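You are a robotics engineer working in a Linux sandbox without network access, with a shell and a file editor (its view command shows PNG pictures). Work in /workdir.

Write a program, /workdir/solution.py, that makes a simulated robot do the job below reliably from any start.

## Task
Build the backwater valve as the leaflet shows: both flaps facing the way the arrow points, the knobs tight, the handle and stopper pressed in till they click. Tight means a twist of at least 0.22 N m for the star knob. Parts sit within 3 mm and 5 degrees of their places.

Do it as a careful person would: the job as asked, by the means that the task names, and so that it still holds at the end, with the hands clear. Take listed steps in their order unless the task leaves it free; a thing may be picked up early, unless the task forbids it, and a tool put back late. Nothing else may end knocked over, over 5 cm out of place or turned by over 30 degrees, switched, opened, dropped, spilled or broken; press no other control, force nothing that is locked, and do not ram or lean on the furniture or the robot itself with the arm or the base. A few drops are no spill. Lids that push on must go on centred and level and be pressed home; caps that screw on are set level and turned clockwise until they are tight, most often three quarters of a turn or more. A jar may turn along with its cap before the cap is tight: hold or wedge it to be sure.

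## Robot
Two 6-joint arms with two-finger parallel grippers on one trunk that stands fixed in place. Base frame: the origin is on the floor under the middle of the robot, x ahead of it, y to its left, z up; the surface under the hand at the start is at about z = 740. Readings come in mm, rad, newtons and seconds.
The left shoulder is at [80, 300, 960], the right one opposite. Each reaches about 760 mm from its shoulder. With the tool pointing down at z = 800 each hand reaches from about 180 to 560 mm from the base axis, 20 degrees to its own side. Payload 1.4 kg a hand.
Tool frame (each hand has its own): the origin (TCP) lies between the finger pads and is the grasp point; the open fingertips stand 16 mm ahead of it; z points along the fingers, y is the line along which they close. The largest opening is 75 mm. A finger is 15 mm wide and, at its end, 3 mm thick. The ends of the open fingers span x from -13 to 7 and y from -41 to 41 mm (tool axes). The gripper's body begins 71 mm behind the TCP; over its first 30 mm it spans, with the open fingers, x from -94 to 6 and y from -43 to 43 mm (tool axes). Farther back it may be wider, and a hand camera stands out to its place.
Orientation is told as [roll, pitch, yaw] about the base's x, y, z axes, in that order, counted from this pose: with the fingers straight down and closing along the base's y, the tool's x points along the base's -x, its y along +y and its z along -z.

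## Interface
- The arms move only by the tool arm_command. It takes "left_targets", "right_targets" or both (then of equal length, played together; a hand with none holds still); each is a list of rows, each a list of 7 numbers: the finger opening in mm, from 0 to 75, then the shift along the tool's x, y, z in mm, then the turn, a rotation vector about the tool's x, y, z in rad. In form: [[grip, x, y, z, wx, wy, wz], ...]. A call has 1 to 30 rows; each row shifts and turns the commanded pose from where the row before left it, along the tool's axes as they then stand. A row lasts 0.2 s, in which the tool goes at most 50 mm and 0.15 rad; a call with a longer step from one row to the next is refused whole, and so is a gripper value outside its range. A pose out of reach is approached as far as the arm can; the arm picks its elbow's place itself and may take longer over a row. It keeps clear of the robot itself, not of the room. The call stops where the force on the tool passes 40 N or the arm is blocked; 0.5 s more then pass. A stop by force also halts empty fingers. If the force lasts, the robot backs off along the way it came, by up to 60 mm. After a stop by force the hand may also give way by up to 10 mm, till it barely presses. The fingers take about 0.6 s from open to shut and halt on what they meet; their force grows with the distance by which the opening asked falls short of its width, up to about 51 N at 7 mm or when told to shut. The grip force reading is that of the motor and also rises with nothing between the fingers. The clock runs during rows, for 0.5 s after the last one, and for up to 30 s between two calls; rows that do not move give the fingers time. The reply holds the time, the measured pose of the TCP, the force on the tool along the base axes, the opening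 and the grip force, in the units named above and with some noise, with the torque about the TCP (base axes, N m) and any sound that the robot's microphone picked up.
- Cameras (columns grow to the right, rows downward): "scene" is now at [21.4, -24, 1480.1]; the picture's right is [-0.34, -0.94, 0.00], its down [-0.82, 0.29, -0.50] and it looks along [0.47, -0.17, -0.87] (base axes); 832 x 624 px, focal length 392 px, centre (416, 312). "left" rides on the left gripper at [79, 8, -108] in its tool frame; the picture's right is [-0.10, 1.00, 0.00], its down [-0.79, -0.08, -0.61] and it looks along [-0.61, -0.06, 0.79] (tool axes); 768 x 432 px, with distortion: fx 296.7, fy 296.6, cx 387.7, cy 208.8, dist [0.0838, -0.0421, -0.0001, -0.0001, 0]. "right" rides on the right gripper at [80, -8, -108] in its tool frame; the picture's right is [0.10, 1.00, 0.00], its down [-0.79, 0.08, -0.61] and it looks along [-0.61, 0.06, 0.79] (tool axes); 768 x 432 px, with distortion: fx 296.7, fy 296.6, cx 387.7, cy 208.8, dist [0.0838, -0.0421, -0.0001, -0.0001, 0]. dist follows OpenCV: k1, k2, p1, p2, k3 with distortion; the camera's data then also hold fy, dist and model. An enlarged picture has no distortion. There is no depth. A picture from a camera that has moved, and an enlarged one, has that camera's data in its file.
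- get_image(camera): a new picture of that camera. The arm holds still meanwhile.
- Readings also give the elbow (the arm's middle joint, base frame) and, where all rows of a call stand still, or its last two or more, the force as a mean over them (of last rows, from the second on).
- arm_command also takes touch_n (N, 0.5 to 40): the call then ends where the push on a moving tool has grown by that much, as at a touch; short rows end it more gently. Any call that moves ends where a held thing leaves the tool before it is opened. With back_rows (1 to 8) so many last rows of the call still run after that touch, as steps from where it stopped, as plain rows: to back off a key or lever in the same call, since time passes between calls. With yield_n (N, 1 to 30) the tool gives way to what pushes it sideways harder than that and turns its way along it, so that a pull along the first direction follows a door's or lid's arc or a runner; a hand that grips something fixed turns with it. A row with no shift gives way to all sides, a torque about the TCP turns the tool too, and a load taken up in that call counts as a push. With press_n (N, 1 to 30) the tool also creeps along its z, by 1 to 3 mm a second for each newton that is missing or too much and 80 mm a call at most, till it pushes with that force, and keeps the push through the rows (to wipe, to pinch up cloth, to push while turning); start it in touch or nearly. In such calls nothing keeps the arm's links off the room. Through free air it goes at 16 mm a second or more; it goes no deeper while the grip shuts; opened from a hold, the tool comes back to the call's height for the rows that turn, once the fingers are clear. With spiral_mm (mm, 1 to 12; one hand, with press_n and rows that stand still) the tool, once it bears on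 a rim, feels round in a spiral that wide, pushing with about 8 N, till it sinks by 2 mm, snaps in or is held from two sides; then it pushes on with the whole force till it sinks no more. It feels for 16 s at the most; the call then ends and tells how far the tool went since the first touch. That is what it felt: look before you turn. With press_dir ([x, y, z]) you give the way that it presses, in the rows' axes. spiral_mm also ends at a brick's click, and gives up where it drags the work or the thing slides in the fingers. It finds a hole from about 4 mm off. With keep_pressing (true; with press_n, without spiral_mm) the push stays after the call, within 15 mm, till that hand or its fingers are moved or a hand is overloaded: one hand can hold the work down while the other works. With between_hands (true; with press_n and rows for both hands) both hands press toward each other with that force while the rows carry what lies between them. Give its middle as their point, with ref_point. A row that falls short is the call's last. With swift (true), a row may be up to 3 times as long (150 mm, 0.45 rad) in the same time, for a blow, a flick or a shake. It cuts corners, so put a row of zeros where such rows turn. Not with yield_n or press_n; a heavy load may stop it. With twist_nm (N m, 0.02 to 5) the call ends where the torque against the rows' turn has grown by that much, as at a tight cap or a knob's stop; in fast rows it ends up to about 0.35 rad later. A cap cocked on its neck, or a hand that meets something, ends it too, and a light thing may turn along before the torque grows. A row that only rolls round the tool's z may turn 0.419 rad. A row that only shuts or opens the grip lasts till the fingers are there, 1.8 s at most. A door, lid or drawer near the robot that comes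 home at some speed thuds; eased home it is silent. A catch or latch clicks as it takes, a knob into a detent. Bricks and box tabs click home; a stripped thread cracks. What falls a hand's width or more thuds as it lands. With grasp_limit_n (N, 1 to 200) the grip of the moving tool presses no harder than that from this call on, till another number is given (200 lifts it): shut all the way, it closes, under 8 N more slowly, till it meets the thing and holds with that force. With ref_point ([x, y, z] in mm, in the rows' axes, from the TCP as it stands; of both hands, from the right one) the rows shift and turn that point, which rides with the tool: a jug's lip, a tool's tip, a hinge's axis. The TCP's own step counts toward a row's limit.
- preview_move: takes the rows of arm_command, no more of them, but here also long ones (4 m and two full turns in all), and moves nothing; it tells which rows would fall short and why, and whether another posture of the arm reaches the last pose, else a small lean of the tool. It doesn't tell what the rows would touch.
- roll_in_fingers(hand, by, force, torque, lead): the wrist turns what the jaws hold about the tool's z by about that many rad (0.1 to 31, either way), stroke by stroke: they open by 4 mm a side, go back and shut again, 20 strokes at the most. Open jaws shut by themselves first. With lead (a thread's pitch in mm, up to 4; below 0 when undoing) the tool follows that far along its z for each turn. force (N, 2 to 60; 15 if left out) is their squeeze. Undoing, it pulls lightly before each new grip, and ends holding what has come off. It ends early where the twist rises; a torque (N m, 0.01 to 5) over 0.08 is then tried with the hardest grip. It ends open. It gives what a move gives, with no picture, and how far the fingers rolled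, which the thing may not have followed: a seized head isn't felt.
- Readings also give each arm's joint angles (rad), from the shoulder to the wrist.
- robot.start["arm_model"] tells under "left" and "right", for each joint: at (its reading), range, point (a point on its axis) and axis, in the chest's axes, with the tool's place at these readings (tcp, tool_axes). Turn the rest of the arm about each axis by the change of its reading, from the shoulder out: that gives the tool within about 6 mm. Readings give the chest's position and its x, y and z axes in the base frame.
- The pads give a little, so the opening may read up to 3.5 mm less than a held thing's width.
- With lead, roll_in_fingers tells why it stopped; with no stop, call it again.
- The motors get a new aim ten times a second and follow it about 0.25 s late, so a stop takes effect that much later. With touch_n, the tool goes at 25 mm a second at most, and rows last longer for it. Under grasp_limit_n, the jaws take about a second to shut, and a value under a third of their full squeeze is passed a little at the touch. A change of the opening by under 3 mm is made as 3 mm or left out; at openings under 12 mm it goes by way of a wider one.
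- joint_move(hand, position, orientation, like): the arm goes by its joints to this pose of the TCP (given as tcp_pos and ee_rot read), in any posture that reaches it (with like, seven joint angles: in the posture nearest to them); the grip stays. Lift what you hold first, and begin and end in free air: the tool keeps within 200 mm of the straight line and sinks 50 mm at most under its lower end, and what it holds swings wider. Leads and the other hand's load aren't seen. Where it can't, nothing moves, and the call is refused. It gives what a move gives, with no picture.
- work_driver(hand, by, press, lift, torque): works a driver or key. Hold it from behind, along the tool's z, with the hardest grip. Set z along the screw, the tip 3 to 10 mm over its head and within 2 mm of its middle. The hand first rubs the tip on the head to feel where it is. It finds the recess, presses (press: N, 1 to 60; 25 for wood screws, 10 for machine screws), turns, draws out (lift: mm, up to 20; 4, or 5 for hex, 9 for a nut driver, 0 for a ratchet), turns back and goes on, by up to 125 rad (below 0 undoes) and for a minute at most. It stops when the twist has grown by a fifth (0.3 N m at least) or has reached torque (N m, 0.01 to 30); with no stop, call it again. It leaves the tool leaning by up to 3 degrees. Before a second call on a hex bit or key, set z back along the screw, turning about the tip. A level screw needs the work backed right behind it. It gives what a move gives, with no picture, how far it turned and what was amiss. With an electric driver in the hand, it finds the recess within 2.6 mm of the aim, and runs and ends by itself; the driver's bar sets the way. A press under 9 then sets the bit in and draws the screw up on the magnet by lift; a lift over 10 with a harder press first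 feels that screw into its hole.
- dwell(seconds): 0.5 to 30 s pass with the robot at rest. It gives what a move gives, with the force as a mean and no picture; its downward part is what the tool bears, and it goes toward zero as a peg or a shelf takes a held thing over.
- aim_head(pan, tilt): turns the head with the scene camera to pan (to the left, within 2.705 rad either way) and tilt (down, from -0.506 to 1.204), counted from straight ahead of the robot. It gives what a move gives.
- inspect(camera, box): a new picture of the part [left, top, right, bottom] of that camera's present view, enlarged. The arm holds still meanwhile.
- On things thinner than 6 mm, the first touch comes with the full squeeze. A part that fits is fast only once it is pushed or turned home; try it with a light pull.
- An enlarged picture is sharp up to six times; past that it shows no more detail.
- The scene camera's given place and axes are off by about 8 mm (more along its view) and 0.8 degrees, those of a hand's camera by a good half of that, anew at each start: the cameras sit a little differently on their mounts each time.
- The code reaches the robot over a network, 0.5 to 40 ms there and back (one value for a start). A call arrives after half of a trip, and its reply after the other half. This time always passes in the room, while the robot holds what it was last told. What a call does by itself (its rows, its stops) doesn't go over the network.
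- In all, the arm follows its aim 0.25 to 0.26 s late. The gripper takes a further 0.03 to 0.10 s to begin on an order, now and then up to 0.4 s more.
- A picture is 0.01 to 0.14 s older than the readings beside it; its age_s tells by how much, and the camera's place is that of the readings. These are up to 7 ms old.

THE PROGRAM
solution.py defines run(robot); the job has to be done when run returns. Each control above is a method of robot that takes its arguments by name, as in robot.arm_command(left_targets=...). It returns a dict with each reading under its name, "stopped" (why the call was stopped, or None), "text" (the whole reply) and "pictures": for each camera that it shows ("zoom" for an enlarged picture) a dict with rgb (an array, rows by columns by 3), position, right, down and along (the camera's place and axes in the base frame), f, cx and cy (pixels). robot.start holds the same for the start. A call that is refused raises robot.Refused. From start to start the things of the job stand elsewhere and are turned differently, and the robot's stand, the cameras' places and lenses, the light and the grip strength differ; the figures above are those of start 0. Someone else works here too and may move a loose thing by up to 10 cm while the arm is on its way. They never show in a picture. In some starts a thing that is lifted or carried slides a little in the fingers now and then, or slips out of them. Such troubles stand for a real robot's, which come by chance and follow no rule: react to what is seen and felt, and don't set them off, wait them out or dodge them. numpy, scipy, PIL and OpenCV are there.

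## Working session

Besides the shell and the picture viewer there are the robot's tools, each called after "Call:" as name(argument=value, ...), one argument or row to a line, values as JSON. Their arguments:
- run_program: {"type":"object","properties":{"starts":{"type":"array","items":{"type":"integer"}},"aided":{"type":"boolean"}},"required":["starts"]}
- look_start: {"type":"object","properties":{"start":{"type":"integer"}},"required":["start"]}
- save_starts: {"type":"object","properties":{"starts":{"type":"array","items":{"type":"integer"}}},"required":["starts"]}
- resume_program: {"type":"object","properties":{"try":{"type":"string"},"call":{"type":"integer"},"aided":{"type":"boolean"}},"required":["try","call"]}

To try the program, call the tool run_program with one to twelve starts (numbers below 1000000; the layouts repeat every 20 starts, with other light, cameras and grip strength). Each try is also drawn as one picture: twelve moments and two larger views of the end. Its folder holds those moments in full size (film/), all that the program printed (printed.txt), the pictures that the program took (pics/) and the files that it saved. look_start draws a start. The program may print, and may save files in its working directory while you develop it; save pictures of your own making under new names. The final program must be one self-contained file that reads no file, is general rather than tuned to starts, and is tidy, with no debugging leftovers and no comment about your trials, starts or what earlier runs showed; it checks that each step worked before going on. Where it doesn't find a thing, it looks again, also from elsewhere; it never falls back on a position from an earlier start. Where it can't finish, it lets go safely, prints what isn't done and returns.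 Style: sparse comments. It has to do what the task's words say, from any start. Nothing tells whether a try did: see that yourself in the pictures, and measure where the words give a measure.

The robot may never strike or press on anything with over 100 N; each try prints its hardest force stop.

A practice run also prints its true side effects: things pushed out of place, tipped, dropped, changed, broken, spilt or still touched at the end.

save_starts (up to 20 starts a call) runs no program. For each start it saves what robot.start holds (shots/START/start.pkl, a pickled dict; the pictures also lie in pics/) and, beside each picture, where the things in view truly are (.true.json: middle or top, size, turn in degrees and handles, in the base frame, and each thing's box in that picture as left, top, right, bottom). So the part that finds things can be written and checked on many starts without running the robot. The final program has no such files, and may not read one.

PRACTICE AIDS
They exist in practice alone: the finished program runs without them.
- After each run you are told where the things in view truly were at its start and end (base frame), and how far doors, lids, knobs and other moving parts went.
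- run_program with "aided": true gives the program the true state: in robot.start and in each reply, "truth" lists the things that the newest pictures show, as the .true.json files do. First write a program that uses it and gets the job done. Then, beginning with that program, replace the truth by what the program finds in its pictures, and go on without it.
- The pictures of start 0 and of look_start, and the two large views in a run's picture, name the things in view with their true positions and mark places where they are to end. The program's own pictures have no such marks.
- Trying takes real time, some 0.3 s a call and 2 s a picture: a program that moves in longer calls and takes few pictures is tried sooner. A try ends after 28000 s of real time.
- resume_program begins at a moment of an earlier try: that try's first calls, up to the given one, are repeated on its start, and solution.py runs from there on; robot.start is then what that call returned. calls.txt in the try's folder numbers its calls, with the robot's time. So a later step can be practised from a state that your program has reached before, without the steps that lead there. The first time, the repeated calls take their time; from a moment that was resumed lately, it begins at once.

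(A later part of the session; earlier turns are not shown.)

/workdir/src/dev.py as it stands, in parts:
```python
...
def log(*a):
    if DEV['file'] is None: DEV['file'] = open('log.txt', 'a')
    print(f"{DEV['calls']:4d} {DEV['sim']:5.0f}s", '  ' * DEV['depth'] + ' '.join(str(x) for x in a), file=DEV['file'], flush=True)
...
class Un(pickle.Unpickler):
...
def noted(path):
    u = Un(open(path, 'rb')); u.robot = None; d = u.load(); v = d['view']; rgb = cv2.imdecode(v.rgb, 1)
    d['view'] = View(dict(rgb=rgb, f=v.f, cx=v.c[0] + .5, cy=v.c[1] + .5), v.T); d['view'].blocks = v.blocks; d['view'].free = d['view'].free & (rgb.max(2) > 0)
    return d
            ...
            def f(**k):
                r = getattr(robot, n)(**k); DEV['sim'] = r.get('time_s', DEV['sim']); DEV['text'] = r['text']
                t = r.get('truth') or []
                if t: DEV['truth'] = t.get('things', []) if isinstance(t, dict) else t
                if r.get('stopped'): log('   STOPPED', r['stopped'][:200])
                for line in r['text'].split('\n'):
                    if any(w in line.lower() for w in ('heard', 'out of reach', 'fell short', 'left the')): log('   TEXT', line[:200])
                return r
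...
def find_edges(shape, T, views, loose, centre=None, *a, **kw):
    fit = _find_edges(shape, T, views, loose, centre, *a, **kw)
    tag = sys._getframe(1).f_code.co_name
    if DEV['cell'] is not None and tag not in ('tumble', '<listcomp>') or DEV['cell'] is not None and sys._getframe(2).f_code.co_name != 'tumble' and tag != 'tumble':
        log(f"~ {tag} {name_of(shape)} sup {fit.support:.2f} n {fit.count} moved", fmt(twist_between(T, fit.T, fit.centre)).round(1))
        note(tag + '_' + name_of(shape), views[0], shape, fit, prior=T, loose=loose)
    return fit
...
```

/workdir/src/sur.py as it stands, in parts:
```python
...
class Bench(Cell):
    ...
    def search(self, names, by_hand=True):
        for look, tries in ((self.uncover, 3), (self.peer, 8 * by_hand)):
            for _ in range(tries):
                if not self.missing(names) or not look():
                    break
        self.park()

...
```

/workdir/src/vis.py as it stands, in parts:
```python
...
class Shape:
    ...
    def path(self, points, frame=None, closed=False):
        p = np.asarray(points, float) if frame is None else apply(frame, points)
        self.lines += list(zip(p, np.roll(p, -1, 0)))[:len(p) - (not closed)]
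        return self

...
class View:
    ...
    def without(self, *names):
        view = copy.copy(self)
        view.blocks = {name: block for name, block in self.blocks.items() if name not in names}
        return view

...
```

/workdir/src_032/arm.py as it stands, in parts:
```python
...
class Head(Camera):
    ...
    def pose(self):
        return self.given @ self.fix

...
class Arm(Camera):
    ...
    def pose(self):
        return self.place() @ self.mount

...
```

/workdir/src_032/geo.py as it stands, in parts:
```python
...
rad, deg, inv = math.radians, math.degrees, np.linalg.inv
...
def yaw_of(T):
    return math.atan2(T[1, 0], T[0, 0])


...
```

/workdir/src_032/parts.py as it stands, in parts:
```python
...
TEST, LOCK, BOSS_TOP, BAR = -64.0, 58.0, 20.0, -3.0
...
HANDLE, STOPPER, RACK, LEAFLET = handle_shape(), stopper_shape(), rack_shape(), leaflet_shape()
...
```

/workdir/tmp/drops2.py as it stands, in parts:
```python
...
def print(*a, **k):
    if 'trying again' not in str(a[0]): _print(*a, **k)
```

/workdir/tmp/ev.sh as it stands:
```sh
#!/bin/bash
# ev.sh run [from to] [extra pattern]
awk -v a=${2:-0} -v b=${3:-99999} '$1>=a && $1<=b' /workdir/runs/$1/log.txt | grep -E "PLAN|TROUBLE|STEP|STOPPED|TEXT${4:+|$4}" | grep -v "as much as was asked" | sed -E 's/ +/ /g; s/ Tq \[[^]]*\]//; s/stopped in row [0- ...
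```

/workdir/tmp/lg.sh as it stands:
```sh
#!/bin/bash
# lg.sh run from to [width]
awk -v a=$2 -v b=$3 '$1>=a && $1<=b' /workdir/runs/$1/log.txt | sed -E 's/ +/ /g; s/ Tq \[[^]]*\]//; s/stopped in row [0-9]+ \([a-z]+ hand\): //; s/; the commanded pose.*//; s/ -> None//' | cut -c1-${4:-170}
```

View /workdir/tmp/a.jpg

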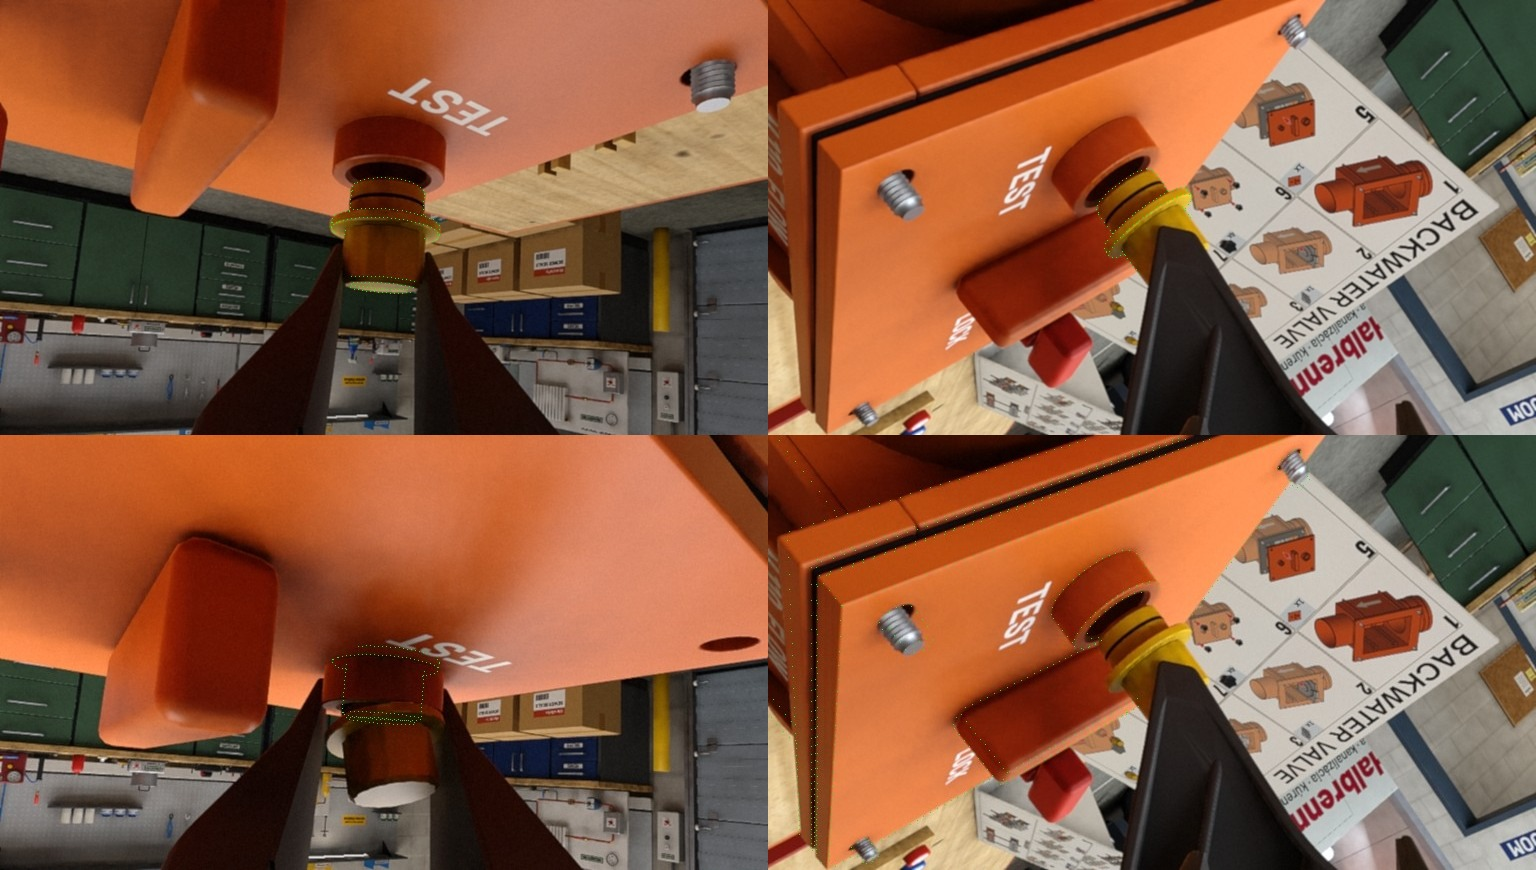

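```bash
cd /workdir && for r in runs/032_* runs/034_* runs/031* runs/029* runs/030*; do [ -f $r/log.txt ] || continue; echo "== $r"; awk '/=== STEP stopper/{f=1} f' $r/log.txt | grep -E " lower |work_in|touch_n=14|heard|limit|\`gauge" | awk '/ lower /{g=1} g' | head -7 | sed -E 's/ +/ /g; s/ Tq \[[^]]*\]//; s/stopped in row [0-9]+ \([a-z]+ hand\): //; s/the force on the tool changed by as much as was asked; the/TOUCH/; s/lead.*//' | cut -c1-150; done 2>&1 | head -120; grep -h -i "hardest" runs/*/printed.txt | sort | uniq -c
```

```text
== runs/032_start45
1280 2526s lower left <-63.1,1.2,13.6 y-0 t0> 4.60
1281 2528s L glide <-62.9,-6.7,55.3 y-91 t126> 20 touch_n=14 -> None | at [-62.4 -5.5 56. ] lag [ 1.2 -0.4 0.7] open 24.6 F [-1. -1. 3.] 
1282 2529s L glide <-62.9,-6.7,47.2 y-91 t126> 20 touch_n=14 -> None | at [-63.4 -5. 53.7] lag [1.8 0.6 6.5] open 24.6 F [-6. -0. 8.] 
1282 2529s work_in left <-63.1,1.2,13.6 y-0 t0> 2.50
1284 2536s L glide <-62.9,-6.7,47.2 y-91 t126> 20 touch_n=14 -> None | at [-62.8 -5.9 46.9] lag [ 0.9 -0.1 -0.3] open 24.6 F [ 0. -1. 3.] 
1286 2536s `gauge -> None <-63.7,2.4,12.6 y0 t1> 
1300 2560s TEXT heard: snap
== runs/032_start48
== runs/032_start51
1134 2094s lower right <-62.9,0.6,13.5 y60 t0> 4.60
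1135 2095s R glide <-59.3,-5.6,52.2 y-60 t126> 20 touch_n=14 -> None | at [-59.5 -5.8 54.2] lag [-0.2 0.2 2. ] open 24.5 F [1. 1. 1.] 
1136 2096s R glide <-59.3,-5.6,44.6 y-60 t126> 20 touch_n=14 -> None | at [-59.9 -5.1 50. ] lag [0.5 0.6 5.4] open 24.5 F [-5. -3. 6.] 
1136 2096s work_in right <-62.9,0.6,13.5 y60 t0> 2.50
1138 2104s R glide <-59.3,-5.6,44.5 y-60 t126> 20 touch_n=14 -> None | at [-59.9 -6.1 44.8] lag [-0.5 0.6 0.2] open 24.5 F [1. 1. 1.] 
1140 2104s `gauge -> None <-61.8,1.4,13.8 y60 t0> 
1150 2125s TEXT heard: snap
== runs/032_start53
1117 2256s lower left <-64.4,-0.0,13.6 y45 t0> 4.60
1118 2257s L glide <-66.2,-0.6,56.2 y15 t165> 20 touch_n=14 -> None | at [-65.1 -0.9 56.2] lag [ 0.6 -0.9 -0. ] open 24.5 F [-3. -0. 2.] 
1119 2259s L glide <-66.2,-0.6,48.2 y15 t165> 20 touch_n=14 -> TOUCH c | at [-65.6 -1.3 56. ] lag [-0.1 -0.8 -0. ] open 24.5 F [-1. 0. 1.] 
1119 2259s work_in left <-64.4,-0.0,13.6 y45 t0> 2.50
1121 2266s L glide <-66.2,-0.6,48.2 y15 t165> 20 touch_n=14 -> None | at [-66.6 -0.2 47.2] lag [ 0.1 0.7 -0.9] open 24.5 F [0. 2. 2.] 
1123 2266s `gauge -> None <-65.0,0.7,12.1 y45 t1> 
1134 2290s TEXT heard: snap
== runs/032_start56
1069 2066s lower right <-63.7,-0.2,13.5 y45 t0> 4.60
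1070 2068s R glide <-62.6,-5.6,49.6 y-75 t128> 20 touch_n=14 -> None | at [-63.3 -6. 50.3] lag [-0.4 0.6 0.7] open 25.1 F [ 1. 1. -0.] 
1071 2069s R glide <-62.6,-5.6,43.2 y-75 t128> 20 touch_n=14 -> None | at [-63.2 -6.1 44.1] lag [-0.5 0.6 0.9] open 25.1 F [0. 1. 1.] 
1073 2069s `gauge -> None <-63.8,1.0,15.0 y45 t2> 
1084 2091s TEXT heard: snap
== runs/032_start57
1231 2201s lower right <-62.9,1.1,13.6 y45 t0> 4.60
1232 2202s R glide <-60.7,-6.7,53.4 y-75 t126> 20 touch_n=14 -> None | at [-61.3 -6.5 55.8] lag [0.3 0.5 2.3] open 24.3 F [0. 0. 0.] 
1233 2203s R glide <-60.7,-6.7,46.4 y-75 t126> 20 touch_n=14 -> None | at [-60.7 -6.4 52.3] lag [ 0.5 -0. 5.7] open 24.3 F [-4. -1. 5.] 
1233 2203s work_in right <-62.9,1.1,13.6 y45 t0> 2.50
1235 2210s R glide <-60.7,-6.7,46.4 y-75 t126> 20 touch_n=14 -> None | at [-60.7 -6.7 47.6] lag [ 0.1 -0. 1.1] open 24.3 F [-1. 0. 0.] 
1237 2210s `gauge -> None <-63.4,0.8,14.9 y44 t0> 
1248 2232s TEXT heard: snap
== runs/034_start1
== runs/034_start12
 529 1108s lower left <-65.2,0.3,13.6 y135 t0> 4.60
 530 1109s L glide <-73.3,-4.3,53.3 y-149 t128> 20 touch_n=14 -> None | at [-73.8 -4.1 52.9] lag [ 0.3 0.4 -0.4] open 24.4 F [ 1. -1. 0.] 
 531 1110s L glide <-73.3,-4.3,45.3 y-149 t128> 20 touch_n=14 -> None | at [-74. -4.1 47. ] lag [0.3 0.6 1.7] open 24.4 F [-0. 1. 1.] 
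 533 1110s `gauge -> None <-65.1,-0.1,15.7 y135 t2> 
 546 1136s TEXT heard: snap
== runs/034_start15
 786 1535s lower right <-64.5,-0.7,13.5 y0 t0> 4.60
 787 1536s R glide <-61.9,-5.6,54.3 y-60 t134> 20 touch_n=14 -> None | at [-61.6 -5.5 55.7] lag [-0.1 -0.2 1.4] open 24.8 F [0. 0. 0.] 
 788 1538s R glide <-61.9,-5.6,47.0 y-60 t134> 20 touch_n=14 -> TOUCH | at [-60.9 -5.1 53.8] lag [-0.3 -1. -0. ] open 24.8 F [-1. 1. -0.] 
 788 1538s work_in right <-64.5,-0.7,13.5 y0 t0> 2.50
 789 1538s STOPPED the force on the tool passed its limit at 120 N (the readings are from after the stop); the commanded pose is now the measured one
 790 1539s R glide <-61.9,-5.6,47.0 y-60 t134> 20 touch_n=14 -> None | at [-62. -7.5 46.1] lag [-1.3 1.4 -0.8] open 35.5 F [ 0. -1. -3.] 
 820 1621s R glide <328.5,26.3,-76.7 y150 t162> 60 touch_n=14 -> None | at [329.6 27.2 -76.6] lag [-0.2 -1.4 0.1] open 44.0 F [1. 1. 0.] 
== runs/034_start2
== runs/034_start4
 689 1672s lower left <-63.8,0.7,13.5 y0 t0> 4.60
 690 1674s L glide <-63.9,-4.1,54.9 y-90 t165> 20 touch_n=14 -> None | at [-63.9 -4.6 55.8] lag [-0.3 -0.4 0.9] open 24.7 F [ 0. -0. 0.] 
 691 1675s L glide <-63.9,-4.1,48.1 y-90 t165> 20 touch_n=14 -> None | at [-63.6 -4.4 49.5] lag [ 0. -0.5 1.4] open 24.7 F [1. 0. 0.] 
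 693 1675s `gauge -> None <-63.5,1.0,15.3 y-0 t0> 
 704 1697s TEXT heard: snap
== runs/034_start9
== runs/031_start11
== runs/031_start13
== runs/031_start16
== runs/031_start17
== runs/031_start19
== runs/031_start5
1591 4242s lower right <-63.5,1.1,13.6 y-120 t0> 4.60
1592 4244s R glide <-60.2,-9.0,51.6 y-75 t135> 20 touch_n=14 -> None | at [-60.8 -9.3 52.9] lag [-0.4 0.6 1.3] open 24.6 F [1. 0. 0.] 
1593 4245s R glide <-60.2,-9.0,44.8 y-75 t135> 20 touch_n=14 -> None | at [-61.1 -8.6 50.3] lag [0.3 0.8 5.6] open 24.6 F [-2. -0. 5.] 
1593 4245s work_in right <-63.5,1.1,13.6 y-120 t0> 2.50
1595 4252s R glide <-60.2,-9.0,44.8 y-75 t135> 20 touch_n=14 -> None | at [-60.4 -9.4 45.9] lag [-0.4 0.1 1.1] open 24.6 F [-1. -1. -0.] 
1597 4252s `gauge -> None <-63.8,1.1,16.7 y-120 t1> 
1608 4275s TEXT heard: snap
== runs/029_start0
1009 1928s lower right <-63.2,0.4,13.5 y0 t0> 4.60
1010 1930s R glide <-63.7,-0.0,53.5 y-135 t165> 20 touch_n=14 -> None | at [-63.6 0.4 54.4] lag [ 0.4 -0. 1. ] open 25.0 F [1. 0. 0.] 
1011 1931s R glide <-63.7,-0.0,45.6 y-135 t165> 20 touch_n=14 -> None | at [-63.6 -0.2 45.7] lag [-0.2 -0.1 0.2] open 25.0 F [-0. 0. 0.] 
1013 1931s `gauge -> None <-62.2,0.4,13.7 y0 t0> 
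1026 1954s TEXT heard: snap
== runs/029_start25
== runs/029_start30
1185 2162s lower right <-64.2,0.1,13.5 y15 t0> 4.60
1186 2163s R glide <-63.9,-8.3,53.7 y-90 t126> 20 touch_n=14 -> None | at [-64.1 -8.6 55.4] lag [-0.3 0.2 1.7] open 25.1 F [ 0. -0. 1.] 
1187 2164s R glide <-63.9,-8.3,45.8 y-90 t126> 20 touch_n=14 -> None | at [-64.1 -8.6 47. ] lag [-0.3 0.1 1.2] open 25.1 F [-0. 0. -0.] 
1188 2165s R glide <-63.9,-8.3,45.5 y-90 t126> 20 touch_n=14 -> None | at [-64.1 -8.6 46.9] lag [-0.3 0.1 1.4] open 25.1 F [ 1. 0. -0.] 
1190 2165s `gauge -> None <-64.0,0.2,15.0 y15 t1> 
1203 2188s TEXT heard: snap
== runs/029_start31
== runs/029_start32
1243 2256s lower right <-64.7,0.4,13.5 y30 t0> 4.60
1244 2258s R glide <-64.4,-7.4,52.8 y-90 t135> 20 touch_n=14 -> None | at [-64.4 -6.7 54.5] lag [0.7 0. 1.7] open 24.4 F [ 0. 1. -1.] 
1245 2259s R glide <-64.4,-7.4,45.8 y-90 t135> 20 touch_n=14 -> None | at [-64.3 -6.1 52.2] lag [ 1.2 -0.2 6.4] open 24.4 F [-3. -1. 4.] 
1245 2259s work_in right <-64.7,0.4,13.5 y30 t0> 2.50
1247 2266s R glide <-64.4,-7.4,45.8 y-90 t135> 20 touch_n=14 -> None | at [-64.4 -6.8 47.2] lag [ 0.5 -0.1 1.4] open 24.4 F [-1. -0. 0.] 
1249 2266s `gauge -> None <-64.9,1.5,15.2 y30 t1> 
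1259 2286s TEXT heard: snap
== runs/029_start33
== runs/030_start11
== runs/030_start13
1507 3451s lower left <41.2,284.2,-139.8 y-141 t0> 4.60
1508 3452s L glide <32.3,277.2,-87.1 y-141 t135> 20 touch_n=14 -> None | at [ 35.2 284.4 -81.3] lag [7.1 3.1 6. ] open 24.9 F [-2. -0. 16.] 
1508 3452s work_in left <41.2,284.2,-139.8 y-141 t0> 2.50
1510 3459s L glide <32.3,277.2,-88.0 y-141 t135> 20 touch_n=14 -> None | at [ 34.2 285. -81.7] lag [6.8 4.2 6.4] open 24.9 F [-2. -2. 17.] 
1510 3459s work_in left <41.2,284.2,-139.8 y-141 t0> 5.00
1512 3467s L glide <32.3,277.2,-88.6 y-141 t135> 20 touch_n=14 -> None | at [ 34.4 285.4 -81.9] lag [7.3 4.3 6.9] open 24.9 F [-2. -2. 16.] 
1512 3467s work_in left <41.2,284.2,-139.8 y-141 t0> 7.50
== runs/030_start16
== runs/030_start17
== runs/030_start19
== runs/030_start5
```

```bash
cd /workdir && ls runs/032_start53/state_*; awk '$1>=1118 && $1<=1121' runs/032_start53/log.txt | cut -c1-330; cat tmp/e30.py | head -30; tmp/ev.sh 034_start15 358 670 "heard|turn" | cut -c1-170 | head -70
```

```text
runs/032_start53/state_1014.pkl
runs/032_start53/state_1086.pkl
runs/032_start53/state_1138.pkl
runs/032_start53/state_118.pkl
runs/032_start53/state_167.pkl
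runs/032_start53/state_245.pkl
runs/032_start53/state_311.pkl
runs/032_start53/state_357.pkl
runs/032_start53/state_522.pkl
runs/032_start53/state_689.pkl
runs/032_start53/state_856.pkl
1118  2257s     L glide <-66.2,-0.6,56.2 y15 t165> 20 touch_n=14 -> None | at [-65.1  -0.9  56.2] lag [ 0.6 -0.9 -0. ] open 24.5 F [-3. -0.  2.] Tq [ 0.03  0.06 -0.04] 
1119  2259s          STOPPED stopped in row 4 (left hand): the force on the tool changed by as much as was asked; the commanded pose now lies on the row's line, as far along as the tool got
1119  2259s     L glide <-66.2,-0.6,48.2 y15 t165> 20 touch_n=14 -> stopped in row 4 (left hand): the force on the tool changed by as much as was asked; the c | at [-65.6  -1.3  56. ] lag [-0.1 -0.8 -0. ] open 24.5 F [-1.  0.  1.] Tq [-0.03 -0.02 -0.02] 
1119  2259s     work_in left <-64.4,-0.0,13.6 y45 t0> 2.50
1120  2265s       send {} | at [-67.6  -0.3  52.2] lag [ 1.7  1.4 -1.2] open 24.5 F [ 0. -1. -0.] Tq [ 0.   -0.03 -0.01]
1121  2266s     L glide <-66.2,-0.6,48.2 y15 t165> 20 touch_n=14 -> None | at [-66.6  -0.2  47.2] lag [ 0.1  0.7 -0.9] open 24.5 F [0. 2. 2.] Tq [ 0.01  0.05 -0.02] 
1121  2266s   `lower -> True  
1121  2266s   gauge left [[ 0.  0.  0.]

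def run(robot):
    u = Un(open(PATH, 'rb')); u.robot = robot; d = u.load(); job = DEV['cell'] = d['cell']; DEV['calls'] = int(PATH.split('_')[-1][:-4])
    job.before = unpack(Un(open(DROPF, 'rb')).load()['before']) if 0 else None
    v = Un(open(DROPF, 'rb')); v.robot = robot; job.before = unpack(v.load()['before'])
    for name, step, *arguments in job.steps():
        if name == d['name']:
            try: job.persist(step, name, *arguments, tries=5); print('ok')
            except Trouble as why: print('FAILED', why)
            except Exception: print(traceback.format_exc()[-900:])
 359 688s === STEP handle
 360 688s PLAN handle 3.3: (take right w56([0,-3,48] 98)) (lay <-68.0,-155.1,-133.7 y-43 t98>) (take right w56([0,-2,46] 60)) put <57.5,-0.0,-6.0 y-180 t0>
 370 708s PLAN handle 3.2: (lay <370.1,-109.5,-133.7 y-125 t98>) (take right w56([0,-2,46] 60)) put <57.5,-0.0,-6.0 y-180 t0>
 373 720s TROUBLE in fingers : the handle slipped out of the fingers
 373 720s TROUBLE in travel : the handle slipped out of the fingers
 373 720s TROUBLE in lay : the handle slipped out of the fingers
 373 720s TROUBLE in put : the handle slipped out of the fingers
 389 759s PLAN handle 0.7: (take right w56([0,-2,46] 60)) put <57.5,-0.0,-6.0 y-180 t0>
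 401 776s PLAN handle 0.5: put <57.5,-0.0,-6.0 y-180 t0>
 404 783s TROUBLE in fingers : the handle slipped out of the fingers
 404 783s TROUBLE in travel : the handle slipped out of the fingers
 404 783s TROUBLE in put : the handle slipped out of the fingers
 420 822s PLAN handle 0.7: (take right w56([0,-2,46] 60)) put <57.5,-0.0,-6.0 y-180 t0>
 431 838s PLAN handle 0.5: put <57.5,-0.0,-6.0 y-180 t0>
 463 904s TEXT heard: snap
 475 932s PLAN handle 0.0: (take right w56([0,1,41] 15)) put <57.2,-0.5,-6.5 y7 t0>
 499 966s STOPPED the force on the tool passed its limit at 41 N (the readings are from after the stop)
 511 995s PLAN handle 0.0: (take right w56([0,1,41] 15)) put <57.0,-0.7,-6.7 y7 t0>
 534 1029s STOPPED the force on the tool passed its limit at 43 N (the readings are from after the stop)
 548 1061s PLAN handle 0.0: (take right w56([0,1,41] 15)) put <57.5,-0.9,-6.7 y7 t0>
 573 1095s STOPPED the force on the tool passed its limit at 41 N (the readings are from after the stop)
 587 1126s PLAN handle 0.0: (take right w56([0,1,41] 15)) put <57.4,-1.2,-6.6 y7 t0>
 611 1160s STOPPED the force on the tool passed its limit at 44 N (the readings are from after the stop)
 623 1188s PLAN handle 0.0: (take right w56([0,1,41] 15)) put <57.2,-0.6,-6.6 y7 t0>
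 647 1222s STOPPED the force on the tool passed its limit at 43 N (the readings are from after the stop)
 657 1250s STEP FAILED handle the handle does not sit in its place
 659 1252s === STEP stopper
 660 1252s PLAN stopper 0.0: (take right w26([0,0,22] 15)) put <-64.5,-0.7,13.5 y90 t0>
 670 1266s PLAN stopper 0.0: put <-64.5,-0.7,13.5 y75 t0>
```

```bash
cd /workdir && tmp/lg.sh 034_start15 432 512 190 | grep -v -E "set_by_valve|travel|^ *[0-9]+ [0-9]+s +(gauge|line_up|\`post|post_w)" | cut -c1-175 | head -120
```

```text
 436 862s ~ regard HANDLE sup 0.79 n 152 moved [ 2.9 -2.5 -4. 0.7 0.2 -0. ]
 436 862s ~ regard HANDLE sup 0.80 n 152 moved [ 4.6 -4.1 -3.9 0.7 -0.2 0.2]
 437 862s ~ gauge HANDLE sup 0.77 n 111 moved [-1.4 0.3 -0.4 0.1 -0.1 -0.3]
 437 862s `gauge <58.6,-0.7,41.9 y180 t0> lead [[58.6, -0.7, 41.9], [58.7, -0.6, 53.9]] true [333.0, -472.0, 962.0] y-127.0 t1 
 438 863s R glide <57.6,-12.2,83.5 y-89 t120> 40 | at [ 58.9 -13.4 85.6] lag [-1.8 0. 2.1] open 56.3 F [ 0. -0. 0.] 
 439 864s R settle <57.6,-12.2,83.5 y-89 t120> 1.00 [[42.9 0.29 38.71]
 440 864s ~ regard HANDLE sup 0.82 n 152 moved [ 2.5 -2.1 0.1 0.2 -0.7 0.2]
 440 864s ~ regard HANDLE sup 0.83 n 148 moved [ 2.7 -2.4 0.1 0.2 -0.8 0.2]
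 441 864s ~ gauge HANDLE sup 0.76 n 74 moved [-2.9 1.8 0.3 0.6 0.8 -0. ]
 441 864s `gauge <56.8,-0.6,26.3 y-179 t1> lead [[56.8, -0.6, 26.3], [56.8, -0.5, 38.3]] true [335.0, -471.0, 946.0] y-127.0 t1 
 442 866s R settle <57.5,-12.9,83.4 y-89 t119> 0.60 [[42.81 0.41 38.82]
 442 866s lower right <57.5,-0.0,-6.0 y-180 t0> 12.40
 443 867s R glide <57.5,-12.9,76.9 y-89 t119> 20 touch_n=14 | at [ 57.4 -12.6 77.5] lag [ 0.3 -0.1 0.5] open 56.3 F [1. 0. 0.] 
 444 868s R glide <57.5,-12.9,67.9 y-89 t119> 20 touch_n=14 | at [58.4 -9.2 74.6] lag [ 2.1 -3.3 6.6] open 56.3 F [-6. 5. 9.] 
 444 868s work_in right <57.5,-0.0,-6.0 y-180 t0> 2.50
 446 875s R glide <57.5,-12.9,67.0 y-89 t119> 20 touch_n=14 | at [ 58.1 -12.3 67.5] lag [-0. -0.8 0.5] open 56.3 F [-0. -0. 0.] 
 447 877s R glide <57.5,-12.9,57.9 y-89 t119> 20 touch_n=14 | at [ 58.3 -12.4 57.7] lag [-0.2 -0.9 -0.1] open 56.3 F [-1. 0. 0.] 
 448 878s R glide <57.5,-12.9,50.4 y-89 t119> 20 touch_n=14 | at [ 58.8 -12.9 50.8] lag [-0.9 -0.9 0.4] open 56.3 F [ 0. -0. -0.] 
 448 878s `lower -> True 
 449 878s ~ regard HANDLE sup 0.83 n 111 moved [ 2.3 -2. 0.2 0. -1.7 0.2]
 449 878s ~ regard HANDLE sup 0.89 n 110 moved [ 3.2 -2.8 1. -4. -6. 0.3]
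 450 878s ~ gauge HANDLE sup 0.57 n 21 moved [-1. 0.8 -0. -0.1 -0.1 -0.3]
 450 878s `gauge <57.1,4.4,-5.2 y180 t1> lead [[57.1, 4.4, -5.2], [57.2, 4.1, 6.8]] true [334.0, -471.0, 914.0] y-128.0 t2 
 450 878s `put -> (right (<57.5,-0.1,43.0 y-180 t0> <57.5,-0.1,27.0 y-180 t0> <57.5,-0.0,-6.0 y-180 t0>)) cpu 6.1
 451 880s R fingers 66.90 | at [ 56.9 -11.3 51.4] lag [-0.2 -0.7 0.8] open 67.3 F [-0. -0. 1.] 
 452 881s R glide <56.7,-36.6,94.5 y-88 t119> | at [ 55. -36.9 94.2] lag [ 1. 1.3 -0.3] open 67.3 F [ 0. -1. -2.] 
 452 881s press handle <57.5,-0.0,-8.0 y0 t0>
 452 881s pressing_pose handle [ 333.84 -476.56 939.64]
 452 881s `pressing_pose -> (right <57.6,-0.1,65.7 y-14 t165>) 
 455 891s R fingers 0 | at [ 55.6 -37. 94.9] lag [0.6 0.9 0.4] open 0.0 F [-0. -0. -0.] 
 458 898s R glide <57.6,-0.1,76.7 y-14 t165> 40 | at [57.9 1.3 77.1] lag [ 0.8 -1.2 0.5] open 0.0 F [ 1. -2. 0.] 
 460 900s R settle <57.6,-0.1,76.7 y-14 t165> 1.00 -> 0.54 | at [57.4 0.3 76.9] lag [ 0.2 -0.1 0.1] open 0.0 F [-0. 1. 0.] 
 461 901s R glide <57.6,-0.1,65.7 y-14 t165> 20 touch_n=12 | at [57.4 -0.1 68.3] lag [0.2 0.1 2.6] open 0.0 F [-2. 1. 7.] 
 463 904s TEXT heard: snap
 464 905s R glide <57.6,-0.1,65.7 y-14 t165> 60 | at [57.4 0. 67.5] lag [0.2 0. 1.8] open 0.0 F [-1. 1. 4.] 
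 465 906s R glide <57.6,-0.1,110.7 y-14 t165> 60 | at [ 58.6 0.1 111.3] lag [-0.6 -0.8 0.7] open 0.0 F [-2. 0. -1.] 
 466 911s examine handle <57.5,-0.0,-8.0 y0 t0> [1.5 1.5 6. 0.01 0.01 0.05]
 467 911s ~ examine HANDLE sup 0.77 n 169 moved [-1. 1.8 2. 0. 0.1 5.4]
 470 918s ~ examine HANDLE sup 0.77 n 146 moved [-1.5 0.4 2.1 -0.1 0.2 5.1]
 473 931s ~ examine HANDLE sup 0.61 n 129 moved [-0.2 0.5 1.4 -0.1 -0.1 6.4]
 473 931s `examine -> False 
 473 931s recover
 473 931s clear_off left
 473 931s clear_off right
 474 932s R fingers 14.00 | at [245.5 -75.5 198.1] lag [ 0. -0.1 0. ] open 13.9 F [1. 1. 0.] 
 474 932s clear_off left
 474 932s clear_off right
 474 932s locate handle <57.5,-0.0,-8.0 y0 t0> [1.5 1.5 6. 0.01 0.01 0.05]
 474 932s scan scene (leaflet knob 1 knob 2 knob 3 knob 4 stopper block)
 475 932s review . (leaflet knob 1 knob 2 knob 3 knob 4 stopper block)
 475 932s ~ review KNOB sup 0.89 n 28 moved [-0.2 0. -0. 0. 0. 0.1]
 475 932s ~ review KNOB sup 0.91 n 27 moved [-0.2 -0.2 -0. 0. 0. 0.4]
 475 932s search (lid gasket steel gate black gate knob 1 knob 2 knob 3 knob 4)
 475 932s `locate -> handle 
 475 932s hold_in_place handle ((0 (<57.2,-0.5,-6.5 y7 t0> <57.2,-0.5,-6.5 y0 t0>)))
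 475 932s PLAN handle 0.0 cpu 0.0: (take right w56([0,1,41] 15)) put <57.2,-0.5,-6.5 y7 t0>
 475 932s grab handle right w56([0,1,41] 15)
 476 934s R fingers 68 | at [245.6 -75.6 198.1] lag [-0.1 0. 0. ] open 68.3 F [ 0. -0. 0.] 
 478 936s ~ spot HANDLE sup 0.83 n 133 moved [-1.3 1.3 0.1 1.7 1.9 -0.3]
 478 936s spot right handle (8 8 4 0.05 0.05 0.10) -> <57.4,-3.6,-6.5 y6 t2> 
 479 939s R glide <57.9,-7.2,73.4 y-84 t167> 60 touch_n=14 | at [59.3 -7.6 74.2] lag [-1.3 -0.7 0.8] open 68.3 F [0. 0. 1.] 
 480 940s R settle <57.9,-7.2,73.4 y-84 t167> 1.20 -> 1.15 | at [57.6 -6.3 72.6] lag [ 0.4 -0.3 -0.4] open 68.3 F [-1. 1. -0.] 
 481 940s ~ spot HANDLE sup 0.87 n 140 moved [-0.7 0.4 -0. 1. 2.1 -0.5]
 481 940s spot right handle (8 8 4 0.05 0.05 0.10) -> <58.1,-5.4,-6.4 y6 t5> 
 482 942s R glide <57.4,-3.8,48.6 y-84 t170> 25 touch_n=14 | at [57.2 -4.5 48.5] lag [-0.4 0.7 -0.1] open 68.3 F [-0. 1. -1.] 
 482 942s R settle <57.4,-3.8,48.6 y-84 t170> 1.20 -> 0.83 | at [57.2 -4.5 48.5] lag [-0.2 0.3 -0.1] open 68.3 F [-0. 1. -1.] 
 483 943s R fingers 0 | at [57.3 -4.6 48. ] lag [-0.3 0.3 -0.6] open 55.1 F [-0. 0. 3.] 
 483 943s clasp right handle w56([0,1,41] 15) | at [57.3 -4.6 48. ] lag [-0.3 0.3 -0.6] open 55.1 F [-0. 0. 3.] 
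 483 943s `grab -> True 
 483 943s `hold_in_place -> (right (<57.2,-0.5,-6.5 y7 t0> <57.2,-0.5,-6.5 y0 t0>)) 
 484 943s ~ regard HANDLE sup 0.90 n 117 moved [-0.4 0.6 0.3 0.9 0.7 0. ]
 484 943s ~ regard HANDLE sup 0.90 n 115 moved [-0.4 0.6 0.2 1.2 1.2 -0. ]
 485 945s R glide <57.5,-4.6,48.0 y-90 t170> 30 | at [58.6 -4.2 48.2] lag [-0.3 -1.2 0.3] open 55.1 F [-5. -1. 2.] 
 486 946s R fingers 65.60 | at [56.2 -3.6 47.3] lag [ 1.6 0.2 -0.6] open 65.1 F [-1. 0. 1.] 
 487 948s R glide <56.2,-4.5,97.3 y-89 t170> | at [55.5 -5.1 97. ] lag [ 0. 0.8 -0.3] open 65.1 F [-1. 0. -1.] 
 487 948s press handle <57.5,-0.0,-8.0 y0 t0>
 487 948s pressing_pose handle [ 333.84 -476.56 939.64]
 487 948s `pressing_pose -> (right <57.6,-0.1,65.7 y-14 t165>) 
 488 949s R fingers 0 | at [56.2 -5. 97.3] lag [-0.4 0.3 0. ] open 0.0 F [-0. 1. 0.] 
 491 955s R glide <57.6,-0.1,76.7 y-14 t165> 40 | at [58.3 0.6 77.2] lag [-0. -1. 0.6] open 0.0 F [ 1. -1. 0.] 
 492 956s R settle <57.6,-0.1,76.7 y-14 t165> 1.00 -> 0.52 | at [57.8 -0.5 76.6] lag [-0.2 0.1 -0. ] open 0.0 F [ 1. -0. 0.] 
 493 957s R glide <57.6,-0.1,65.7 y-14 t165> 20 touch_n=12 | at [57.6 0.1 67.6] lag [ 0.1 -0.1 1.9] open 0.0 F [ 1. -0. 9.] 
 499 966s STOPPED the force on the tool passed its limit at 41 N (the readings are from after the stop)
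 500 967s R glide <57.6,-0.1,65.7 y-14 t165> 60 | at [57.5 -0.1 66.2] lag [0. 0.1 0.5] open 0.7 F [-0. 1. 17.] 
 501 969s R glide <57.6,-0.1,110.7 y-14 t165> 60 | at [ 57.9 -1.8 104.4] lag [-1.5 1. -6.1] open 0.0 F [-1. -0. -0.] 
 502 974s examine handle <57.5,-0.0,-8.0 y0 t0> [1.5 1.5 6. 0.01 0.01 0.05]
 503 974s ~ examine HANDLE sup 0.77 n 167 moved [-0.9 1.7 1.8 -0. 0.1 5.3]
 506 980s ~ examine HANDLE sup 0.79 n 132 moved [-1.7 0.7 2.1 -0. 0.1 5. ]
 509 994s ~ examine HANDLE sup 0.76 n 81 moved [-0.2 0.8 1.2 -0.1 -0. 6.6]
 509 994s `examine -> False 
 509 994s recover
 509 994s clear_off left
 509 994s clear_off right
 510 995s R fingers 14.00 | at [246.5 -75.8 197.8] lag [-1. 0. 0.] open 13.9 F [-1. 0. -1.] 
 510 995s clear_off left
 510 995s clear_off right
 510 995s locate handle <57.5,-0.0,-8.0 y0 t0> [1.5 1.5 6. 0.01 0.01 0.05]
 510 995s scan scene (leaflet knob 1 knob 2 knob 3 knob 4 stopper block)
 511 995s review . (leaflet knob 1 knob 2 knob 3 knob 4 stopper block)
 511 995s ~ review KNOB sup 0.90 n 28 moved [-0.2 0.1 -0. 0. 0. 0.1]
 511 995s ~ review KNOB sup 0.91 n 27 moved [-0.2 -0.2 -0. 0. 0. 0.4]
 511 995s search (lid gasket steel gate black gate knob 1 knob 2 knob 3 knob 4)
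 511 995s `locate -> handle 
 511 995s hold_in_place handle ((0 (<57.0,-0.7,-6.7 y7 t0> <57.0,-0.7,-6.7 y0 t0>)))
 511 995s PLAN handle 0.0 cpu 0.0: (take right w56([0,1,41] 15)) put <57.0,-0.7,-6.7 y7 t0>
 511 995s grab handle right w56([0,1,41] 15)
 512 997s R fingers 68 | at [246.3 -75.2 198.1] lag [ 0.5 -0.3 0.2] open 68.3 F [0. 0. 1.] 
```

```bash
cd /workdir && cat tmp/ld.py; awk '$1==485' runs/034_start15/log.txt | cut -c1-250; cat > tmp/hy.py <<'E'
import sys,glob,re
sys.path.insert(0,'/workdir/tmp'); from ld import *
for r in sorted(glob.glob('runs/0[23]*')):
    try: L=open(r+'/log.txt').read().split('\n')
    except: continue
    k=[i for i,l in enumerate(L) if 'press handle' in l]
    if not k: continue
    i=k[0]; 
    sv=[l for l in L[i:] if '~ set_by_valve' in l][:1]; ex=[l for l in L[i:] if '~ examine HANDLE' in l][:1]; g=[l for l in L[:i] if '`gauge' in l][-2:]
    if not sv or not ex: continue
    n=int(sv[0].split()[0]); f=glob.glob(f'{r}/n{n:04d}_set_by_valve*')
    if not f: continue
    d=noted(f[0]); v=d['view']; B=d['fit'].T
    seat=B@pose((LOCK,0,-6.0))
    fit=find_edges(HANDLE,seat,[v.without('handle')],[2,2,3,0.01,0.01,0.08],spacing=3)
    T=inv(B)@fit.T
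    print(r[5:],'gauge',[re.search(r'<.*?>',x).group() for x in g],'before press',T[:3,3].round(1),'yaw %.1f'%deg(yaw_of(T)),'sup %.2f'%fit.support,'| after',ex[0].split('moved')[1])
E
python3 tmp/hy.py
```

```text
import os,sys;os.environ['MODS']='geo vis parts hand way arm sur plan act job'
exec(open('/workdir/dv.py').read());exec(open('/workdir/src/dev.py').read())
DEV['file']=open('/dev/null','w')
class R0: start=None; Refused=Exception
def state(path):
    c=restore(R0,path); DEV['cell']=None; return c
note=lambda *a,**k:None
 485   945s R glide <57.5,-4.6,48.0 y-90 t170> 30 -> None | at [58.6 -4.2 48.2] lag [-0.3 -1.2  0.3] open 55.1 F [-5. -1.  2.] Tq [ 0.11 -0.65  0.72] 
024_start2 gauge ['<59.1,0.6,28.2 y180 t1>', '<59.0,-0.7,-4.7 y179 t1>'] before press [59.3 -0.5 -4.5] yaw -2.1 sup 0.67 | after  [-0.3  0.   0.7  1.1  3.9  0.3]
025_start15 gauge ['<57.7,0.4,26.5 y180 t0>', '<57.7,-0.5,-6.2 y179 t1>'] before press [57.9  0.3 -4.6] yaw -0.0 sup 0.78 | after  [-0.2  0.4  0.   3.9  2.3  1.8]
025_start4 gauge ['<56.6,1.0,26.5 y180 t1>', '<57.9,0.7,-6.3 y-180 t1>'] before press [58.   1.3 -5.9] yaw 0.3 sup 0.64 | after  [ 0.5 -0.5 -0.3 -3.2  3.4  0.7]
025_start6 gauge ['<58.3,-0.4,25.7 y180 t0>', '<57.8,-0.8,-4.9 y-180 t1>'] before press [59.8 -0.9 -4.9] yaw 0.1 sup 0.67 | after  [ 0.2 -0.   1.3  0.4  3.   1.8]
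027_start1 gauge ['<58.6,1.9,28.3 y-0 t0>', '<58.1,4.6,5.9 y0 t2>'] before press [59.4  0.1 -4.5] yaw -0.6 sup 0.65 | after  [-0.6 -0.1  0.3  0.6  4.9  1.4]
027_start14 gauge ['<56.8,0.5,27.4 y-180 t0>', '<57.3,2.6,-4.6 y180 t0>'] before press [56.7  1.3 -5.4] yaw 0.2 sup 0.61 | after  [ 0.3 -0.4  1.5  0.2 -2.4  0.4]
027_start3 gauge ['<56.6,1.3,26.4 y-180 t0>', '<57.6,0.2,-3.8 y180 t1>'] before press [57.1 -1.  -4.6] yaw -3.0 sup 0.72 | after  [-0.1  0.3  0.2  1.4  3.9 -0.5]
027_start9 gauge ['<58.7,1.1,27.3 y180 t1>', '<58.9,1.7,-5.0 y180 t0>'] before press [58.  -0.4 -4.5] yaw 0.9 sup 0.74 | after  [-0.7 -0.2  0.5  0.5  4.4  1.8]
028_start8 gauge ['<58.2,0.9,27.5 y180 t1>', '<57.2,0.7,-4.3 y-180 t0>'] before press [59.1 -1.4 -4.6] yaw -0.1 sup 0.71 | after  [-1.4  0.2  2.5 -0.1  0.1 -0. ]
029_start0 gauge ['<58.8,1.4,28.1 y-180 t1>', '<59.0,0.2,-4.4 y-179 t0>'] before press [58.8  1.  -5.2] yaw 1.8 sup 0.63 | after  [-1.7 -0.4  0.6  0.1  0.2  1.8]
029_start30 gauge ['<57.8,1.5,27.5 y-180 t0>', '<58.1,-0.9,-1.6 y-180 t1>'] before press [58.8 -0.1 -5. ] yaw 0.2 sup 0.71 | after  [-1.4  0.3  2.5 -0.1  0.1  0.6]
029_start32 gauge ['<56.6,-0.1,27.7 y179 t0>', '<58.5,1.5,-5.7 y179 t0>'] before press [58.2  0.2 -5. ] yaw -1.7 sup 0.72 | after  [-1.8  0.4  2.9 -0.   0.1 -0.9]
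030_start11 gauge ['<59.8,2.1,26.7 y-180 t0>', '<59.2,1.4,-5.3 y-180 t1>'] before press [59.  -0.6 -4.5] yaw -1.6 sup 0.75 | after  [-2.   0.3  3.1 -0.1  0.  -0.9]
030_start17 gauge ['<353.9,91.4,-126.8 y-175 t0>', '<354.0,95.0,-153.2 y-175 t3>'] before press [58.  0. -6.] yaw -0.0 sup 0.00 | after  [ -2.5  -1.1 -20.1   0.1  -0.   -6.1]
031_start11 gauge ['<380.8,11.7,-126.0 y155 t0>', '<381.3,17.0,-149.7 y155 t1>'] before press [58.  0. -6.] yaw -0.0 sup 0.00 | after  [ 1.8  1.6 15.7 -0.2  0.1  8.6]
031_start16 gauge ['<57.7,1.1,26.2 y-180 t1>', '<59.0,-1.7,-4.3 y-180 t1>'] before press [56.8 -1.7 -4.5] yaw 2.3 sup 0.69 | after  [-1.8 -0.   1.5 -0.1  0.1  1.6]
031_start17 gauge ['<58.2,1.5,27.9 y-180 t0>', '<58.7,0.2,-5.5 y-178 t2>'] before press [59.  -0.7 -4.4] yaw 2.4 sup 0.71 | after  [-1.9  1.8  2.7 -0.1  0.1  2.2]
032_start45 gauge ['<59.9,1.2,26.0 y179 t0>', '<60.2,-0.1,-3.1 y-179 t1>'] before press [59.8  0.  -4.8] yaw 0.4 sup 0.73 | after  [-1.6  0.2  2.6 -0.1  0.1  1.5]
032_start51 gauge ['<59.5,1.0,27.1 y180 t0>', '<59.8,0.9,-3.5 y-179 t1>'] before press [60.  -0.  -4.8] yaw 1.1 sup 0.78 | after  [-1.6  0.2  2.5 -0.1  0.1  1.8]
032_start53 gauge ['<57.4,-0.2,26.4 y-180 t1>', '<58.2,0.4,-4.4 y-180 t1>'] before press [57.2 -0.2 -4.5] yaw 2.9 sup 0.65 | after  [-1.3 -1.2  2.9 -0.2 -0.1  2.6]
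032_start56 gauge ['<58.1,-0.7,27.2 y180 t0>', '<60.1,1.1,-3.6 y180 t2>'] before press [58.3 -2.4 -4.4] yaw -2.2 sup 0.77 | after  [-2.6  0.3  3.9 -0.   0.1 -2.1]
032_start57 gauge ['<59.1,0.7,26.4 y179 t1>', '<59.0,5.3,-2.4 y-180 t2>'] before press [59.3 -0.9 -4.6] yaw 0.7 sup 0.81 | after  [-1.8  0.7  2.  -0.   0.   0. ]
034_start12 gauge ['<56.4,0.6,27.6 y180 t0>', '<54.2,-0.7,-2.7 y-180 t0>'] before press [58.5 -0.8 -4.5] yaw -0.3 sup 0.67 | after  [-2.1 -0.6  2.1 -0.1  0.1  0.5]
034_start15 gauge ['<56.8,-0.6,26.3 y-179 t1>', '<57.1,4.4,-5.2 y180 t1>'] before press [57.   0.1 -5.5] yaw 6.6 sup 0.71 | after  [-1.   1.8  2.   0.   0.1  5.4]
034_start2 gauge ['<64.0,0.1,21.3 y-180 t2>', '<59.8,0.8,-5.9 y180 t1>'] before press [60.2 -0.6 -4.5] yaw -0.8 sup 0.66 | after  [-2.4 -0.1  1.9 -0.1  0.1 -0.4]
034_start9 gauge ['<60.1,1.0,26.6 y-180 t0>', '<59.3,3.5,-5.3 y-180 t1>'] before press [58.9 -0.1 -4.7] yaw 0.7 sup 0.73 | after  [-0.9  1.5  2.  -0.1  0.1  0.6]
```

```bash
cd /workdir && for r in runs/025* runs/027* runs/028* runs/029* runs/032* runs/030* runs/031* runs/034*; do [ -f $r/log.txt ] || continue; python3 - $r <<'E'
import sys,re
L=open(sys.argv[1]+'/log.txt').read().split('\n'); out=[];last=-99;drop=-99
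for l in L:
    if not l.strip() or not l.split()[0].isdigit(): continue
    n=int(l.split()[0])
    if 'DROP' in l and 'row' in l: drop=n
    m=re.search(r'TROUBLE in (\w+) : (.*)',l)
    if m and n!=last:
        last=n
        if n-drop>3 and re.search('slipped|swung|sit right in the f',m.group(2)): out.append(f"{n}:{m.group(2).replace('the ','').replace(' out of fingers','').replace(' in fingers','')}")
print(sys.argv[1][5:],out)
E
done
```

```text
025_start0 []
025_start1 []
025_start12 []
025_start13 []
025_start14 ['443:knob 1 slipped']
025_start15 []
025_start18 ['195:gasket slipped']
025_start3 []
025_start4 []
025_start6 []
025_start8 []
025_start9 []
027_start0 []
027_start1 []
027_start14 []
027_start3 []
027_start8 []
027_start9 []
028_start8 []
029_start0 []
029_start25 ['889:knob 4 slipped', '1115:handle slipped']
029_start30 []
029_start31 ['130:black gate slipped']
029_start32 ['367:knob 1 slipped']
029_start33 []
032_start45 ['74:steel gate slipped', '593:knob 2 slipped', '993:knob 4 slipped']
032_start48 ['76:steel gate slipped']
032_start51 []
032_start53 []
032_start56 ['194:gasket slipped']
032_start57 ['1129:handle slipped']
030_start11 []
030_start13 ['1539:stopper does not sit right']
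030_start16 ['162:black gate slipped', '1280:stopper slipped']
030_start17 ['637:lid slipped']
030_start19 ['1553:handle slipped']
030_start5 []
031_start11 []
031_start13 []
031_start16 []
031_start17 ['843:knob 2 slipped']
031_start19 []
031_start5 []
034_start1 ['346:lid slipped']
034_start12 ['70:steel gate slipped', '183:gasket slipped']
034_start15 ['791:stopper does not sit right']
034_start2 []
034_start4 ['480:handle does not sit right', '569:handle slipped']
034_start9 []
```

```bash
cd /workdir && for r in runs/025* runs/029* runs/032* runs/030* runs/031* runs/034*; do [ -f $r/log.txt ] || continue; python3 - $r <<'E'
import sys,re
L=[l for l in open(sys.argv[1]+'/log.txt').read().split('\n') if l.strip() and l.split()[0].isdigit()]; last=-99;drop=-99
for i,l in enumerate(L):
    n=int(l.split()[0])
    if 'DROP' in l and 'row' in l: drop=n
    m=re.search(r'TROUBLE in (\w+) : the (.*) slipped',l)
    if m and n!=last:
        last=n
        if n-drop>3:
            cl=[x for x in L[:i] if ' clasp ' in x][-1]
            chain=[re.search(r'TROUBLE in (\w+)',x).group(1) for x in L[i:i+6] if 'TROUBLE in' in x and int(x.split()[0])==n]
            after=[x for x in L[i:] if '~ way' in x][:1]
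            at=re.search(r'at (\[.*?\])',cl).group(1)
            nxt=[x for x in L[i:] if 'PLAN' in x][:1]
            print(sys.argv[1][5:],m.group(2),'/'.join(chain),'gripped at',re.sub(r' +',' ',at),'found',re.search(r'<.*>',after[0]).group() if after else None, re.sub(r' +',' ',nxt[0].split('PLAN')[0][-4:]+nxt[0].split('PLAN')[1])[:24] if nxt else '')
E
done
```

```text
025_start14 knob 1 work_in/lower/put gripped at [ -14.1 179.7 -129.3] found <346.6,309.7,-149.9 y-16 t0> 
025_start18 gasket glide/take/put gripped at [-232. -65.3 -121. ] found <-323.7,-91.2,-134.3 y19 t0> s gasket 0.2 cpu 0.1: (t
029_start25 knob 4 travel/put gripped at [ -90.7 -213. -127.1] found <13.0,-206.2,-125.1 y-5 t180> s knob 4 4.6 cpu 7.4: (t
029_start25 handle travel/put gripped at [ 339.2 -191.7 -125.8] found <293.6,-151.3,-149.9 y-94 t0> s handle 0.1 cpu 0.0: (t
029_start31 black gate travel/hand_over/put gripped at [-315.8 177.4 -7.5] found <-210.7,86.5,-139.9 y-157 t2>  NO black gate <-102.4,2
029_start32 knob 1 travel/locate gripped at [ -40.3 -174.4 -124.5] found <-114.7,291.6,-142.4 y109 t59> s knob 1 1.8 cpu 0.0: (t
032_start45 steel gate glide/take/put gripped at [-213.3 126.7 -14.1] found <-213.9,141.4,-143.3 y-94 t2> s steel gate 5.6 cpu 3.3
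032_start45 knob 2 travel/put gripped at [ 442.3 -186.4 -125.2] found <313.3,-44.9,-125.1 y-18 t180> s knob 2 7.3 cpu 14.3: (
032_start45 knob 4 travel/put gripped at [ -89.8 -210.8 -125.5] found <57.9,-214.3,-125.1 y-31 t180> s knob 4 4.9 cpu 12.2: (
032_start48 steel gate travel/hand_over/put gripped at [-267.6 68.8 -5.3] found <-292.4,36.3,-145.3 y-86 t79> s steel gate 6.3 cpu 3.0
032_start56 gasket travel/put gripped at [-308.5 -169. -123.9] found <-328.4,-89.3,-134.2 y23 t0> s gasket 0.2 cpu 0.2: (t
032_start57 handle travel/put gripped at [ 265.9 -59.7 -128.4] found <321.1,66.1,-92.4 y-12 t180> s handle 3.7 cpu 1.8: (t
030_start16 black gate glide/take/put gripped at [-276.6 161.6 -9. ] found <-27.4,12.0,-140.2 y82 t0> s black gate 6.2 cpu 2.4
030_start16 stopper travel/put gripped at [ 279.3 -80.9 -115.1] found <-318.2,172.9,-150.1 y-18 t0>  NO stopper <239.0,136.7
030_start17 lid travel/put gripped at [ 282. 35.9 -122.4] found <301.1,77.0,-150.2 y7 t0> s lid 0.0 cpu 0.0: (take
030_start19 handle travel/clear_off gripped at [188.3 87.7 -99.2] found <-259.0,176.6,-133.9 y83 t0> s stopper 0.0 cpu 0.1: (
031_start17 knob 2 travel/put gripped at [ 27.8 -212. -129.3] found <186.2,-36.4,-125.1 y-13 t180> s knob 2 7.7 cpu 11.5: (
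034_start1 lid travel/put gripped at [ 388.6 26.5 -125. ] found <242.1,163.5,-150.2 y145 t0>  NO lid <223.3,136.5,-11
034_start12 steel gate glide/take/put gripped at [-214.5 96.2 -19.1] found <-217.7,107.6,-143.4 y-58 t2> s steel gate 0.3 cpu 0.0
034_start12 gasket glide/take/put gripped at [-440.3 -81.5 -123.1] found <-346.1,-67.2,-134.1 y3 t0> s gasket 0.1 cpu 0.0: (t
034_start4 handle travel/hand_over/put gripped at [ 118.9 216.9 -126. ] found <450.2,27.7,-133.6 y7 t98>  NO handle <450.2,27.7,-
```

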